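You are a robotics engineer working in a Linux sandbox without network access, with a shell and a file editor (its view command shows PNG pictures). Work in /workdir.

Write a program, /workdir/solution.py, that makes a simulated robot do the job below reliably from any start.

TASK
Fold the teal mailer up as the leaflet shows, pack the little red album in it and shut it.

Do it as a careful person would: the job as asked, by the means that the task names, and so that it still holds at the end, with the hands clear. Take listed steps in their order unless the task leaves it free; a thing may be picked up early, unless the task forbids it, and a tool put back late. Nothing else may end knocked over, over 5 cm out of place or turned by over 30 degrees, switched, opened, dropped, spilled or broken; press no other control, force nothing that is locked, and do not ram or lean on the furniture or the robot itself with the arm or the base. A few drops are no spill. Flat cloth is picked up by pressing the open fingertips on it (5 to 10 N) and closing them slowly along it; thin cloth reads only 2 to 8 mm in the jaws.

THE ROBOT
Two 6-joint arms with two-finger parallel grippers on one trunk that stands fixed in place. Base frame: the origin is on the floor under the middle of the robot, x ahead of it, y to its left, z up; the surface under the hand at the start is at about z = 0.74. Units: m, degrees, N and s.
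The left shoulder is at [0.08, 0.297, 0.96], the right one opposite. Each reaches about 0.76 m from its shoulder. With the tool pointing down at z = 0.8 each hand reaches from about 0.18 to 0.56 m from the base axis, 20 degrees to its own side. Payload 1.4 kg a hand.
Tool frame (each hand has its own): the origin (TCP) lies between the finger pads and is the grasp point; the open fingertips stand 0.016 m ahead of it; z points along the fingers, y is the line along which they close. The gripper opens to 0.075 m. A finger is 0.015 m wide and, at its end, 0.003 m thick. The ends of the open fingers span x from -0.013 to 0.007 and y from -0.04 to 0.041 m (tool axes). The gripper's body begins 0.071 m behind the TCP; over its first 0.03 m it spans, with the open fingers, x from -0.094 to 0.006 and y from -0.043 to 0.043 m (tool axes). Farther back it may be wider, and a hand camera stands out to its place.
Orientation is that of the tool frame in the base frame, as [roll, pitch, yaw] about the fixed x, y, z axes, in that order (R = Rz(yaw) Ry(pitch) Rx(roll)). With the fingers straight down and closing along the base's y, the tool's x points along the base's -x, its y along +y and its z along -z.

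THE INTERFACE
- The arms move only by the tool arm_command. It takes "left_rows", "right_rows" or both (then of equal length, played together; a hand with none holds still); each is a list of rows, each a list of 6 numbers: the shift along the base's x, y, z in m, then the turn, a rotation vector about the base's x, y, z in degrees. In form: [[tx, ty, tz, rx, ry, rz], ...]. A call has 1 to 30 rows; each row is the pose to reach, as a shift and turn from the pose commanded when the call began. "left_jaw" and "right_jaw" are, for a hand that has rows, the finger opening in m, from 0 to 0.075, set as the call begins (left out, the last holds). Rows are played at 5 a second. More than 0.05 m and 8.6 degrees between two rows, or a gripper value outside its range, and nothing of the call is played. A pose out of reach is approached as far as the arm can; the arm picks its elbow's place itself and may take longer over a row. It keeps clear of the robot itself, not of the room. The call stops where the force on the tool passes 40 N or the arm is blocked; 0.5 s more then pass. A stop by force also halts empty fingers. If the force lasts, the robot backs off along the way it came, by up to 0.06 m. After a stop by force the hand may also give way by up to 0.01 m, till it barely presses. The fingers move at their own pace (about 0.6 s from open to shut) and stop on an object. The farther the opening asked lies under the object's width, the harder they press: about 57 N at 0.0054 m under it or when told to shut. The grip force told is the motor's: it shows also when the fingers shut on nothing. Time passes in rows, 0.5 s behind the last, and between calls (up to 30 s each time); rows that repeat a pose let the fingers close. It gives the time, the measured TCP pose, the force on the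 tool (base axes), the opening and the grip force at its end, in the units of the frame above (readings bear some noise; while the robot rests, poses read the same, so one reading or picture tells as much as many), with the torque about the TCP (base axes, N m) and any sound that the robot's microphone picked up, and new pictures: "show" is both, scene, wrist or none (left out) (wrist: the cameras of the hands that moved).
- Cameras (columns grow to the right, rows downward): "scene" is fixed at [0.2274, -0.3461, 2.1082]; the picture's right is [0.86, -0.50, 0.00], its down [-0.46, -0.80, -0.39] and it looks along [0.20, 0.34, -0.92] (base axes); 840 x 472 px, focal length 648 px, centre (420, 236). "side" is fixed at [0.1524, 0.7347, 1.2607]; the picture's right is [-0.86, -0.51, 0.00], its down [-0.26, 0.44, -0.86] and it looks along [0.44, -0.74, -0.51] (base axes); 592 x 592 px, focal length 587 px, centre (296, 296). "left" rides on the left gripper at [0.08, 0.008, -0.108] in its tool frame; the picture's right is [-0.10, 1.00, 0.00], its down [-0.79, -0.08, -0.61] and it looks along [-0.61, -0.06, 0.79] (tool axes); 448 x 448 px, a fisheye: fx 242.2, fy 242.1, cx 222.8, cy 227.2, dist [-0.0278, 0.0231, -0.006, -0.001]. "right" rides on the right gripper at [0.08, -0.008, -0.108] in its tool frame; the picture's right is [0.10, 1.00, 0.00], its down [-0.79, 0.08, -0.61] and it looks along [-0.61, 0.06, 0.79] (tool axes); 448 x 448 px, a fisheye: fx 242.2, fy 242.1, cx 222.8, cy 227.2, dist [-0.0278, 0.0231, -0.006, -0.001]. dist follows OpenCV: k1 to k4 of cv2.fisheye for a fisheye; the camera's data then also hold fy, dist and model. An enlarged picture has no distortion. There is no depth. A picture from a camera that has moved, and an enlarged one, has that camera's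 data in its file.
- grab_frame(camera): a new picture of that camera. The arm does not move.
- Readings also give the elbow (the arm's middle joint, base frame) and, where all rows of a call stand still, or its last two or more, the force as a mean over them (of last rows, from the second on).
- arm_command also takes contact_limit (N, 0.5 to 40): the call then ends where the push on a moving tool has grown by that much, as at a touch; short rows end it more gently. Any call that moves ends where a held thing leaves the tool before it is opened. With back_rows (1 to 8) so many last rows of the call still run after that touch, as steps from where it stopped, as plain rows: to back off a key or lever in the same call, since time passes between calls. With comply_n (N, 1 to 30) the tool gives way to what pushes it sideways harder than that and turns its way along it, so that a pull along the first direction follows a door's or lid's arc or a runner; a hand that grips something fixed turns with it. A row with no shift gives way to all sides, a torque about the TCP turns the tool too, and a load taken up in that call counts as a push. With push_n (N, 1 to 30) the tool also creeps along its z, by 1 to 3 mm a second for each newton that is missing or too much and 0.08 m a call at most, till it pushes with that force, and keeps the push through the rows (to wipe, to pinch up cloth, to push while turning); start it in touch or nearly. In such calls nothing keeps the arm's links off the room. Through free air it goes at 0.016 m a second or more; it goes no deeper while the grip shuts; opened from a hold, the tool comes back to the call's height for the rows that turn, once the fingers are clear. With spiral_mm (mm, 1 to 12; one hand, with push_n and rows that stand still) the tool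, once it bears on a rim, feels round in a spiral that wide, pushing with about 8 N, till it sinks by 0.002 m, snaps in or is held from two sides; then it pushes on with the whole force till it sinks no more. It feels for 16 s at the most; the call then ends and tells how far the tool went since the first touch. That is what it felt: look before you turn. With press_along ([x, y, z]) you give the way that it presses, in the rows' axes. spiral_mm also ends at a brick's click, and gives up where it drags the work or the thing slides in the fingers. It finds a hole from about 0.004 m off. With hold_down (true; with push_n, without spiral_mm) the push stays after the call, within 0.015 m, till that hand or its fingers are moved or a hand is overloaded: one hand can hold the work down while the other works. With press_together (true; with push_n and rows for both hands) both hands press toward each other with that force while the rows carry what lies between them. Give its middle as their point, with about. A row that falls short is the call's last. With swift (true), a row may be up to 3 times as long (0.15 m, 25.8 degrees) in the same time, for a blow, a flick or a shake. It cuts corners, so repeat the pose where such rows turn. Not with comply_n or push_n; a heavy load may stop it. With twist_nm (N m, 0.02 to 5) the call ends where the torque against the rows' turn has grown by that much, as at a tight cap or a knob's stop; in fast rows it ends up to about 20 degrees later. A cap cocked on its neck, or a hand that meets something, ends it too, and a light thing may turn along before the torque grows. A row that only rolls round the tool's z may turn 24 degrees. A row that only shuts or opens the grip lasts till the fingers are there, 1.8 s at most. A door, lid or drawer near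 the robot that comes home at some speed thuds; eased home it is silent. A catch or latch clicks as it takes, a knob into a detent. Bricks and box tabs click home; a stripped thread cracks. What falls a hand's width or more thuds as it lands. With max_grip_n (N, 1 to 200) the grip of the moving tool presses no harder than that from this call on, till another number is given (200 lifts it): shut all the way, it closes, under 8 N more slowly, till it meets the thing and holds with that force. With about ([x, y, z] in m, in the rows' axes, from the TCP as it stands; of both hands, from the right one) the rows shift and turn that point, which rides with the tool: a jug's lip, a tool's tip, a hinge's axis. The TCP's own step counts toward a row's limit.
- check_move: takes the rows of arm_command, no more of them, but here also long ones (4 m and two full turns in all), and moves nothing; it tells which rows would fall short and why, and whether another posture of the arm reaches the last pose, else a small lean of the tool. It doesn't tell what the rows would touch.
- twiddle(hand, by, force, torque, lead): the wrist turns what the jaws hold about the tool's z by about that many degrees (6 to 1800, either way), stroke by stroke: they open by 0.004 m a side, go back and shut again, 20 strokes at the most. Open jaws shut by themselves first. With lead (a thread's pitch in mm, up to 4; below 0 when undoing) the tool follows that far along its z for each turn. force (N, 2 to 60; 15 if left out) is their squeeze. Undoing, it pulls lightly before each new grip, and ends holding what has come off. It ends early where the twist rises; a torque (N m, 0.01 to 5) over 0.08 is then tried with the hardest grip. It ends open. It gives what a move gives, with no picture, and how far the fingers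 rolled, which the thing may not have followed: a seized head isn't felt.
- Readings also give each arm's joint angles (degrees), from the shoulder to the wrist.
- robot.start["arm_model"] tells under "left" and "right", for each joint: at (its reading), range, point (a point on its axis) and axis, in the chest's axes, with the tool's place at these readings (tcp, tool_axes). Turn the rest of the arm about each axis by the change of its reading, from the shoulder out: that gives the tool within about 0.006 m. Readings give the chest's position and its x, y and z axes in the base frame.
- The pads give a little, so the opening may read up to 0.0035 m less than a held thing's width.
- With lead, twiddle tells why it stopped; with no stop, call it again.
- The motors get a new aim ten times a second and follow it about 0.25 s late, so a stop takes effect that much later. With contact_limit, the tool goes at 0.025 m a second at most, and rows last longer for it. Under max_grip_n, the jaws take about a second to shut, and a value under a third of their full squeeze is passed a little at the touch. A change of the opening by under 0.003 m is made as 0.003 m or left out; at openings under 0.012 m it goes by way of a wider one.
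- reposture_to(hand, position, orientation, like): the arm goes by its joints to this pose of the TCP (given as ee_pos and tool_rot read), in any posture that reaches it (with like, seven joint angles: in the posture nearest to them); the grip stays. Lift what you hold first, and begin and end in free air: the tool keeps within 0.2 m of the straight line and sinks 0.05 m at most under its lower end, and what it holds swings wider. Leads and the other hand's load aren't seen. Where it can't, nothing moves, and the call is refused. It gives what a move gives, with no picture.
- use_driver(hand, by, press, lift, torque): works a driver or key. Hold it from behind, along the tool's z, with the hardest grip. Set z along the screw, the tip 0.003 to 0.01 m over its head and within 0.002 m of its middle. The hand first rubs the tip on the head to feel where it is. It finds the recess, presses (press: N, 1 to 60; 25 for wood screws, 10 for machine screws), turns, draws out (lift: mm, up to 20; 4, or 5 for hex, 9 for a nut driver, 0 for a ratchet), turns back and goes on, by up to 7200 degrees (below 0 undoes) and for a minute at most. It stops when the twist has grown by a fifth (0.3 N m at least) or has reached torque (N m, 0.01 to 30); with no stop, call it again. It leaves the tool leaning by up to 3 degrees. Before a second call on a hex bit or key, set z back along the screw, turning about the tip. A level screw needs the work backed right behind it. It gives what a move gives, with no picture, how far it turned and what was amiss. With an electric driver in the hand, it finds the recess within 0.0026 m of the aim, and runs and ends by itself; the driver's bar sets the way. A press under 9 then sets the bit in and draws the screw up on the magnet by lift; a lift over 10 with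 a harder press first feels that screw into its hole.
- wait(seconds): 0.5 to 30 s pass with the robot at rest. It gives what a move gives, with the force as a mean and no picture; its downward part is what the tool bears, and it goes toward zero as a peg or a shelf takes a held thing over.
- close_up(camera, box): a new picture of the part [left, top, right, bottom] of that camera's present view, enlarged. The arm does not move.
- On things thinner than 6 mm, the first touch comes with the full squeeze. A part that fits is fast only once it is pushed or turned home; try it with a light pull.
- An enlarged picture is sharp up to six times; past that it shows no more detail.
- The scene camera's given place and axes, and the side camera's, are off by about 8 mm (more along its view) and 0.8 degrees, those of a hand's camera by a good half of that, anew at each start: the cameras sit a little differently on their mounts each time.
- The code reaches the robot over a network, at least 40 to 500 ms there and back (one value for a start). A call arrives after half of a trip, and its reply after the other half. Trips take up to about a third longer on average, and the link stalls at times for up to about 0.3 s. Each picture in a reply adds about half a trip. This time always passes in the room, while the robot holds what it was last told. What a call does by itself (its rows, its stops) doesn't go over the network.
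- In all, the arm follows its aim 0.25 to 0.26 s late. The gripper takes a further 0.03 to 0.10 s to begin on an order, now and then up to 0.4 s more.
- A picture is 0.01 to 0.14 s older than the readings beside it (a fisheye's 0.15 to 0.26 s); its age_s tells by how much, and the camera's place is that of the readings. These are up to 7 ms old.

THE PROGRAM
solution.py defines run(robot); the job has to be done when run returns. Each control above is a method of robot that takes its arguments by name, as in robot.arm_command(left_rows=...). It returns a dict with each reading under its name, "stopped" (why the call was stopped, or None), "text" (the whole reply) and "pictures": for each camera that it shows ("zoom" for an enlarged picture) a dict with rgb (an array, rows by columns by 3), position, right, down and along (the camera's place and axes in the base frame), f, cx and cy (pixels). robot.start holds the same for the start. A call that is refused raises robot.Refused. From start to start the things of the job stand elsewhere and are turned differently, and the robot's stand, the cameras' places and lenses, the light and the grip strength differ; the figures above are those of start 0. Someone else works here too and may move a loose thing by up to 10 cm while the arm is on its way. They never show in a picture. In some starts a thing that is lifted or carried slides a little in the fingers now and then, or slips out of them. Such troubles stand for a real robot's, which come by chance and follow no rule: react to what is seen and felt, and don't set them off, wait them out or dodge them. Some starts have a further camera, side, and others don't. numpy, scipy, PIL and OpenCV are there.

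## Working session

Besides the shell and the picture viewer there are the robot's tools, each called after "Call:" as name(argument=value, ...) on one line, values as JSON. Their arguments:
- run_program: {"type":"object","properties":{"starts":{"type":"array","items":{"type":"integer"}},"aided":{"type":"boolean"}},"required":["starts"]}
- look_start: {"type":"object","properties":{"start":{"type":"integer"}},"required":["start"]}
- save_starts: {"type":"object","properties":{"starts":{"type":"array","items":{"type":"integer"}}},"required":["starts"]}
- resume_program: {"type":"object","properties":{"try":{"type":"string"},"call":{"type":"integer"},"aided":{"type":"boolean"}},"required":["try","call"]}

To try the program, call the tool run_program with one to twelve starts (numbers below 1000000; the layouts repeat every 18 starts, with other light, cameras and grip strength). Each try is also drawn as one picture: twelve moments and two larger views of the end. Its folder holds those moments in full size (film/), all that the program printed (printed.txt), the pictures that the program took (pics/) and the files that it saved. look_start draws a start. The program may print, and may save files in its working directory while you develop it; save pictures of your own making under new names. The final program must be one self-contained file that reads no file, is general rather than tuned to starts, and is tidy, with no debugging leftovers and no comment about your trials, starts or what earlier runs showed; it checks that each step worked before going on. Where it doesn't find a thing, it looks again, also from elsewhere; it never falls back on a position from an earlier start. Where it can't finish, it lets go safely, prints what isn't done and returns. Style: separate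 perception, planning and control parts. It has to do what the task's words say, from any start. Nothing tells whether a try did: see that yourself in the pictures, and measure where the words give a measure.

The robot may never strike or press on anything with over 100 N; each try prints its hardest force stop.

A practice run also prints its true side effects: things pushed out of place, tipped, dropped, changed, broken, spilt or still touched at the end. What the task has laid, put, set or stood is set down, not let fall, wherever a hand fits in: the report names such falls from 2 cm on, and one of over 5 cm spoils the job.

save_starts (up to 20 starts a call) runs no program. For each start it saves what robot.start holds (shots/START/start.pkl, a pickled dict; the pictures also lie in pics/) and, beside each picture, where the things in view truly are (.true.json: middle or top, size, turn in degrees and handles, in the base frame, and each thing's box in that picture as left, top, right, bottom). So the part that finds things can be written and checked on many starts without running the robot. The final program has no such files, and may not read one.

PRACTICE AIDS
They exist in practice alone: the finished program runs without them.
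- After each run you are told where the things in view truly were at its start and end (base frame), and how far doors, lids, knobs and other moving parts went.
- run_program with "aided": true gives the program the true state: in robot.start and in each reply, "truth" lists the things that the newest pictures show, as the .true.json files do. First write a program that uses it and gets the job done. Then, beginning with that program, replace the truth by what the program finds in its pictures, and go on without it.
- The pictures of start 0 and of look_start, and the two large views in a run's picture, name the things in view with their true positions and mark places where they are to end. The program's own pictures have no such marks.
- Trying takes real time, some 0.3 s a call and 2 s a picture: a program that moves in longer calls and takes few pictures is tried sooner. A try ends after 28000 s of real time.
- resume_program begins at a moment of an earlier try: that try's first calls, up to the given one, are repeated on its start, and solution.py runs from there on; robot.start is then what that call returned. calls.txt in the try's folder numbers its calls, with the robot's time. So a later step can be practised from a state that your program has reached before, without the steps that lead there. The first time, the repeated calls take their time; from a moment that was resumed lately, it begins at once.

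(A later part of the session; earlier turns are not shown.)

```bash
cd /workdir; ls; ls dev; wc -l dev/*.py; cat solution.py
```

```text
dev
pics
runs
shots
solution.py
start0
__pycache__
box.py
dry.py
geom.py
kin.py
lag.py
lib.py
mont.py
ops.py
plan.py
rect.py
rect2.py
rect3.py
rect4.py
show.sh
t.py
   30 dev/box.py
   45 dev/dry.py
   27 dev/geom.py
   60 dev/kin.py
    9 dev/lag.py
  131 dev/lib.py
   18 dev/mont.py
  374 dev/ops.py
   29 dev/plan.py
   32 dev/rect.py
   17 dev/rect2.py
   11 dev/rect3.py
   18 dev/rect4.py
   13 dev/t.py
  814 total
import sys; sys.path.insert(0,'/workdir/dev')
from ops import *
def run(robot):
    b=Bot(robot,('071_start14',292)); tuck_enter(b); press_lid(b)
```

```bash
cd /workdir; cat dev/lib.py
```

```text
import numpy as np, pickle, copy
from kin import *
import box
np.set_printoptions(precision=4,suppress=True,linewidth=200)
HANDS=('left','right'); SIDE=dict(left=-1,right=1); OTHER=dict(left='right',right='left')
PLAY=np.array([0.25,1.3,0.85,0.55,0.42,0.45])
KP=np.array([80,80,80,10,10,10.])
TIP=np.array([-0.002,0,0.0155])
LOG=open('notes.txt','a')
def note(*a): print(*a,file=LOG,flush=True)
def tool(lean,toward,xdir):
    """fingers down, leaning by `lean` deg so that they point toward azimuth `toward`; tool x along azimuth xdir before leaning"""
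    d=Rz(toward)[:,0]; return rv(np.cross(d,[0,0,1.])*lean)@frame([0,0,-1],Rz(xdir)[:,0])
def mtool(h,lean,toward,xdir):
    """as tool for the right hand, mirrored for the left"""
    return tool(lean,toward,xdir) if h=='right' else tool(lean,180-toward,180-xdir)
ab=lambda k:''.join(w[0] for w in k.split())
KEEP=('cmd','des','ff','truth','c','yaw','M','shape','jaw','mem')
class Bot:
    def __init__(s,robot,state=None):
        s.robot=robot; s.r=robot.start; s.truth={}; s.log=[]; s.n=0; s.shape={}; s.mem={}; s.quiet=False
        s.cams={k:{a:b for a,b in v.items() if a!='rgb'}|{'size':v['rgb'].shape[:2]} for k,v in robot.start.get('pictures',{}).items()}
        s.cmd={h:s.pose(h) for h in HANDS}; s.des=dict(s.cmd); s.ff={h:np.zeros(3) for h in HANDS}; s.jaw={h:0.075 for h in HANDS}
        s.take(s.r)
        if state:
            L,s.cams=pickle.load(open(f'/workdir/runs/{state[0]}/log.pkl','rb'))
            s.log=L=[e for e in L if e['n']<=state[1]]; s.n=state[1]
            for k in KEEP: setattr(s,k,copy.deepcopy(L[-1][k]))
            s.r=[x for x in L if 'left_ee_pos' in x['r']][-1]['r']
        else: s.mailer()
    def take(s,r):
        if 'left_ee_pos' in r: s.r=r
        for t in r.get('truth',[]) or []:
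            s.truth[t['name'].replace('teal mailer ','')]=dict(t,n=s.n)
        return r
    def call(s,name,**k):
        s.n+=1
        r=s.take(getattr(s.robot,name)(**k))
        if r.get('stopped') and name=='arm_command':
            for h in HANDS:
                s.cmd[h]=s.pose(h); s.des[h]=s.pose(h); s.ff[h]=np.zeros(3)
        s.log.append(dict(n=s.n,name=name,r={a:b for a,b in r.items() if a not in('pictures','truth')})); s.save()
        return r
    def save(s):
        s.log[-1].update({k:copy.deepcopy(getattr(s,k)) for k in KEEP}); pickle.dump((s.log,s.cams),open('log.pkl','wb'))
    def mark(s,name): s.save(); note(f'=== {name} at call {s.n}')
    def pose(s,h): return np.array(s.r[h+'_ee_pos']),rpy(s.r[h+'_tool_rot'])
    def force(s,h): return s.M.T@np.array(s.r[h+'_contact_force'])
    def mailer(s):
        m=s.truth['teal mailer']; s.place(m['centre'],m['yaw'])
    def place(s,c,yaw): s.c=np.array([*c[:2],0.74]); s.yaw=yaw; s.M=Rz(yaw)
    def P(s,x,y,z,R=None,tip=TIP,F=(0,0,0)):
        """pose with the fingertip at mailer coordinates (mm), R in mailer axes"""
        R=s.M@R; return s.c+s.M@np.array([x,y,z])/1000-R@tip,R,s.M@np.array(F,float)
    def loc(s,h,tip=TIP):
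        p,R=s.pose(h); return s.M.T@(p+R@tip-s.c)*1000
    def say(s,tag,h,tip=TIP):
        p,R=s.pose(h); e=s.M.T@(p-s.des[h][0])*1000
        note(f"[{s.n}] {tag} {h[0]} {s.loc(h,tip).round(1)} e={e.round()} F={s.force(h).round()} w={s.r[h+'_grip_width']*1000:.1f}",(s.r['stopped'] or '')[:30])
    def go(s,left=None,right=None,step=0.025,turn=6,hold=2,jaw={},ramp=0,**k):
        """waypoints (p,R) or (p,R,F): F is the force to exert (base axes) at the fingertip"""
        full=lambda w:(w[0],w[1],np.asarray(w[2],float) if len(w)>2 else np.zeros(3))
        paths={h:[full(x) for x in (w if isinstance(w,list) else [w])] for h,w in (('left',left),('right',right)) if w is not None}
        for h in jaw: paths.setdefault(h,[(*s.des[h],s.ff[h])]); s.jaw[h]=jaw[h]
        n=max(len(w) for w in paths.values()); rows={h:[] for h in paths}; cur={h:(*s.des[h],s.ff[h]) for h in paths}
        for i in range(n):
            tg={h:w[min(i,len(w)-1)] for h,w in paths.items()}
            m=max(1,int(np.ceil(max(max(np.linalg.norm(tg[h][0]-cur[h][0])/step,np.linalg.norm(logR(tg[h][1]@cur[h][1].T))/turn,np.linalg.norm(tg[h][2]-cur[h][2])/3.0) for h in paths)-1e-6)))
            for h in paths:
                v=logR(tg[h][1]@cur[h][1].T)
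                rows[h]+=[(cur[h][0]+(tg[h][0]-cur[h][0])*j/m,rv(v*j/m)@cur[h][1],cur[h][2]+(tg[h][2]-cur[h][2])*j/m) for j in range(1,m+1)]
            cur=tg
        cmds={}
        for h in paths:
            rows[h]+=[rows[h][-1]]*(hold+3*bool(ramp))
            q0=ik(h,*s.des[h]); cmds[h]=[]; sg=np.array(s.mem.get('sg'+h,np.zeros(6))); last=s.cmd[h]
            for p,R,F in rows[h]:
                q=ik(h,p,R)
                if margin(h,p,R)<0: raise RuntimeError(f'reach {h} after call {s.n}: {(s.M.T@(p-s.c)*1000).round()} q={q}')
                d=q-q0; sg=np.where(np.abs(d)>0.02,np.sign(d),sg)
                _,_,pts,axs=fk(h,q); tau=np.cross(axs,p+R@s.mem.get('at'+h,TIP)-pts)@F
                c=fk(h,q+PLAY*sg+np.degrees(tau/KP)+s.mem.get('bias'+h,0))[:2]
                dp=c[0]-last[0]; dv=logR(c[1]@last[1].T)
                c=(last[0]+dp*min(1,0.049/(np.linalg.norm(dp)+1e-9)),rv(dv*min(1,8.4/(np.linalg.norm(dv)+1e-9)))@last[1])
                cmds[h].append(c); last=c; q0=q
            s.mem['sg'+h]=sg
            if ramp:
                (p0,R0),(p1,R1)=s.cmd[h],cmds[h][-1]; v=logR(R1@R0.T)
                cmds[h]=[(p0+(p1-p0)*t,rv(v*t)@R0) for t in np.linspace(0,1,ramp+1)[1:]]+[cmds[h][-1]]*hold; rows[h]=[rows[h][-1]]*len(cmds[h])
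        N=len(next(iter(rows.values()))); show=k.pop('show',None)
        for a in range(0,N,30):
            kw=dict(k)
            for h in paths:
                p0,R0=s.cmd[h]; kw[h+'_rows']=[[float(x) for x in np.r_[p-p0,logR(R@R0.T)]] for p,R in cmds[h][a:a+30]]
                if h in jaw: kw[h+'_jaw']=jaw[h]
                s.cmd[h]=cmds[h][a:a+30][-1]; s.des[h]=rows[h][a:a+30][-1][:2]; s.ff[h]=rows[h][a:a+30][-1][2]
            s.plan={h:rows[h][a:a+30] for h in paths}
            if show and a+30>=N: kw['show']=show
            r=s.call('arm_command',**kw)
            extra=[l for l in r['text'].split('\n') if l and not any(l.startswith(x) for x in ('time','left_','right_','chest','left joints allow','right joints allow','stops so far'))]
            if extra: note('   !',s.n,extra)
            if r['stopped']: break
        return r
    def settle(s,*hs,n=2,tol=0.0025):
        for i in range(n):
            todo=[h for h in hs if np.linalg.norm(s.pose(h)[0]-s.des[h][0])>tol or np.linalg.norm(logR(s.pose(h)[1]@s.des[h][1].T))>1.5]
            note('    settle',*[(h[0],(s.M.T@(s.pose(h)[0]-s.des[h][0])*1000).round(1),(ik(h,*s.pose(h))-ik(h,*s.des[h])).round(1),s.mem['sg'+h].astype(int)) for h in hs])
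            if not todo: return
            for h in todo:
                e=ik(h,*s.pose(h))-ik(h,*s.des[h]); big=np.abs(e)>0.15
                s.mem['sg'+h]=np.where(big,-np.sign(e),s.mem['sg'+h]); s.mem['bias'+h]=np.clip(s.mem.get('bias'+h,0)-0.8*e*big,-2,2)
            s.go(**{h:s.des[h] for h in todo})
        note('    settled',*[(h[0],(s.M.T@(s.pose(h)[0]-s.des[h][0])*1000).round(1),(ik(h,*s.pose(h))-ik(h,*s.des[h])).round(1)) for h in hs])
    def resync(s,h):
        p,R=s.pose(h); s.cmd[h]=(p,R); s.des[h]=(p,R); s.mem['bias'+h]=0; s.ff[h]=np.zeros(3)
        s.call('reposture_to',hand=h,position=[float(x) for x in p],orientation=[float(x) for x in Rot.from_matrix(R).as_euler('xyz',degrees=True)]); s.say('resync',h)
    def do(s,h,way,jaw=None,**k): return s.go(**{h:way},jaw={} if jaw is None else {h:jaw},**k)
    def zoom(s,cam,P,half):
        c=s.cams[cam]; P=s.c+s.M@np.array(P)/1000; half/=1000
        d=P-c['position']; z=d@c['along']; u=c['cx']+c['f']*(d@c['right'])/z; v=c['cy']+c['f']*(d@c['down'])/z
        w=c['f']*half/z; H,W=c['size']
        return s.call('close_up',camera=cam,box=[int(max(0,u-w)),int(max(0,v-w)),int(min(W,u+w)),int(min(H,v+w))])
    def angles(s,since=None):
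        m=s.truth['teal mailer']; since=s.n if since is None else since
        note('      ',' '.join(f"{ab(k)}={v['now']:.0f}" for k,v in sorted(s.truth.items()) if 'now' in v and v['n']>=since and abs(v['now'])>1.4), (s.M.T@(m['centre']-s.c)*1000).round() if m['n']>=since else '-',round(m['yaw']-s.yaw),m['tilt'])
    def look(s,P=(0,30,20),half=170,cams=('side','scene')):
        n=s.n+1
        for c in cams: s.zoom(c,P,half)
        s.angles(n)
    def wrist(s,h,half=70,c=(223,195)):
        s.call('close_up',camera=h,box=[c[0]-half,c[1]-half,c[0]+half,c[1]+half]); s.angles()
```

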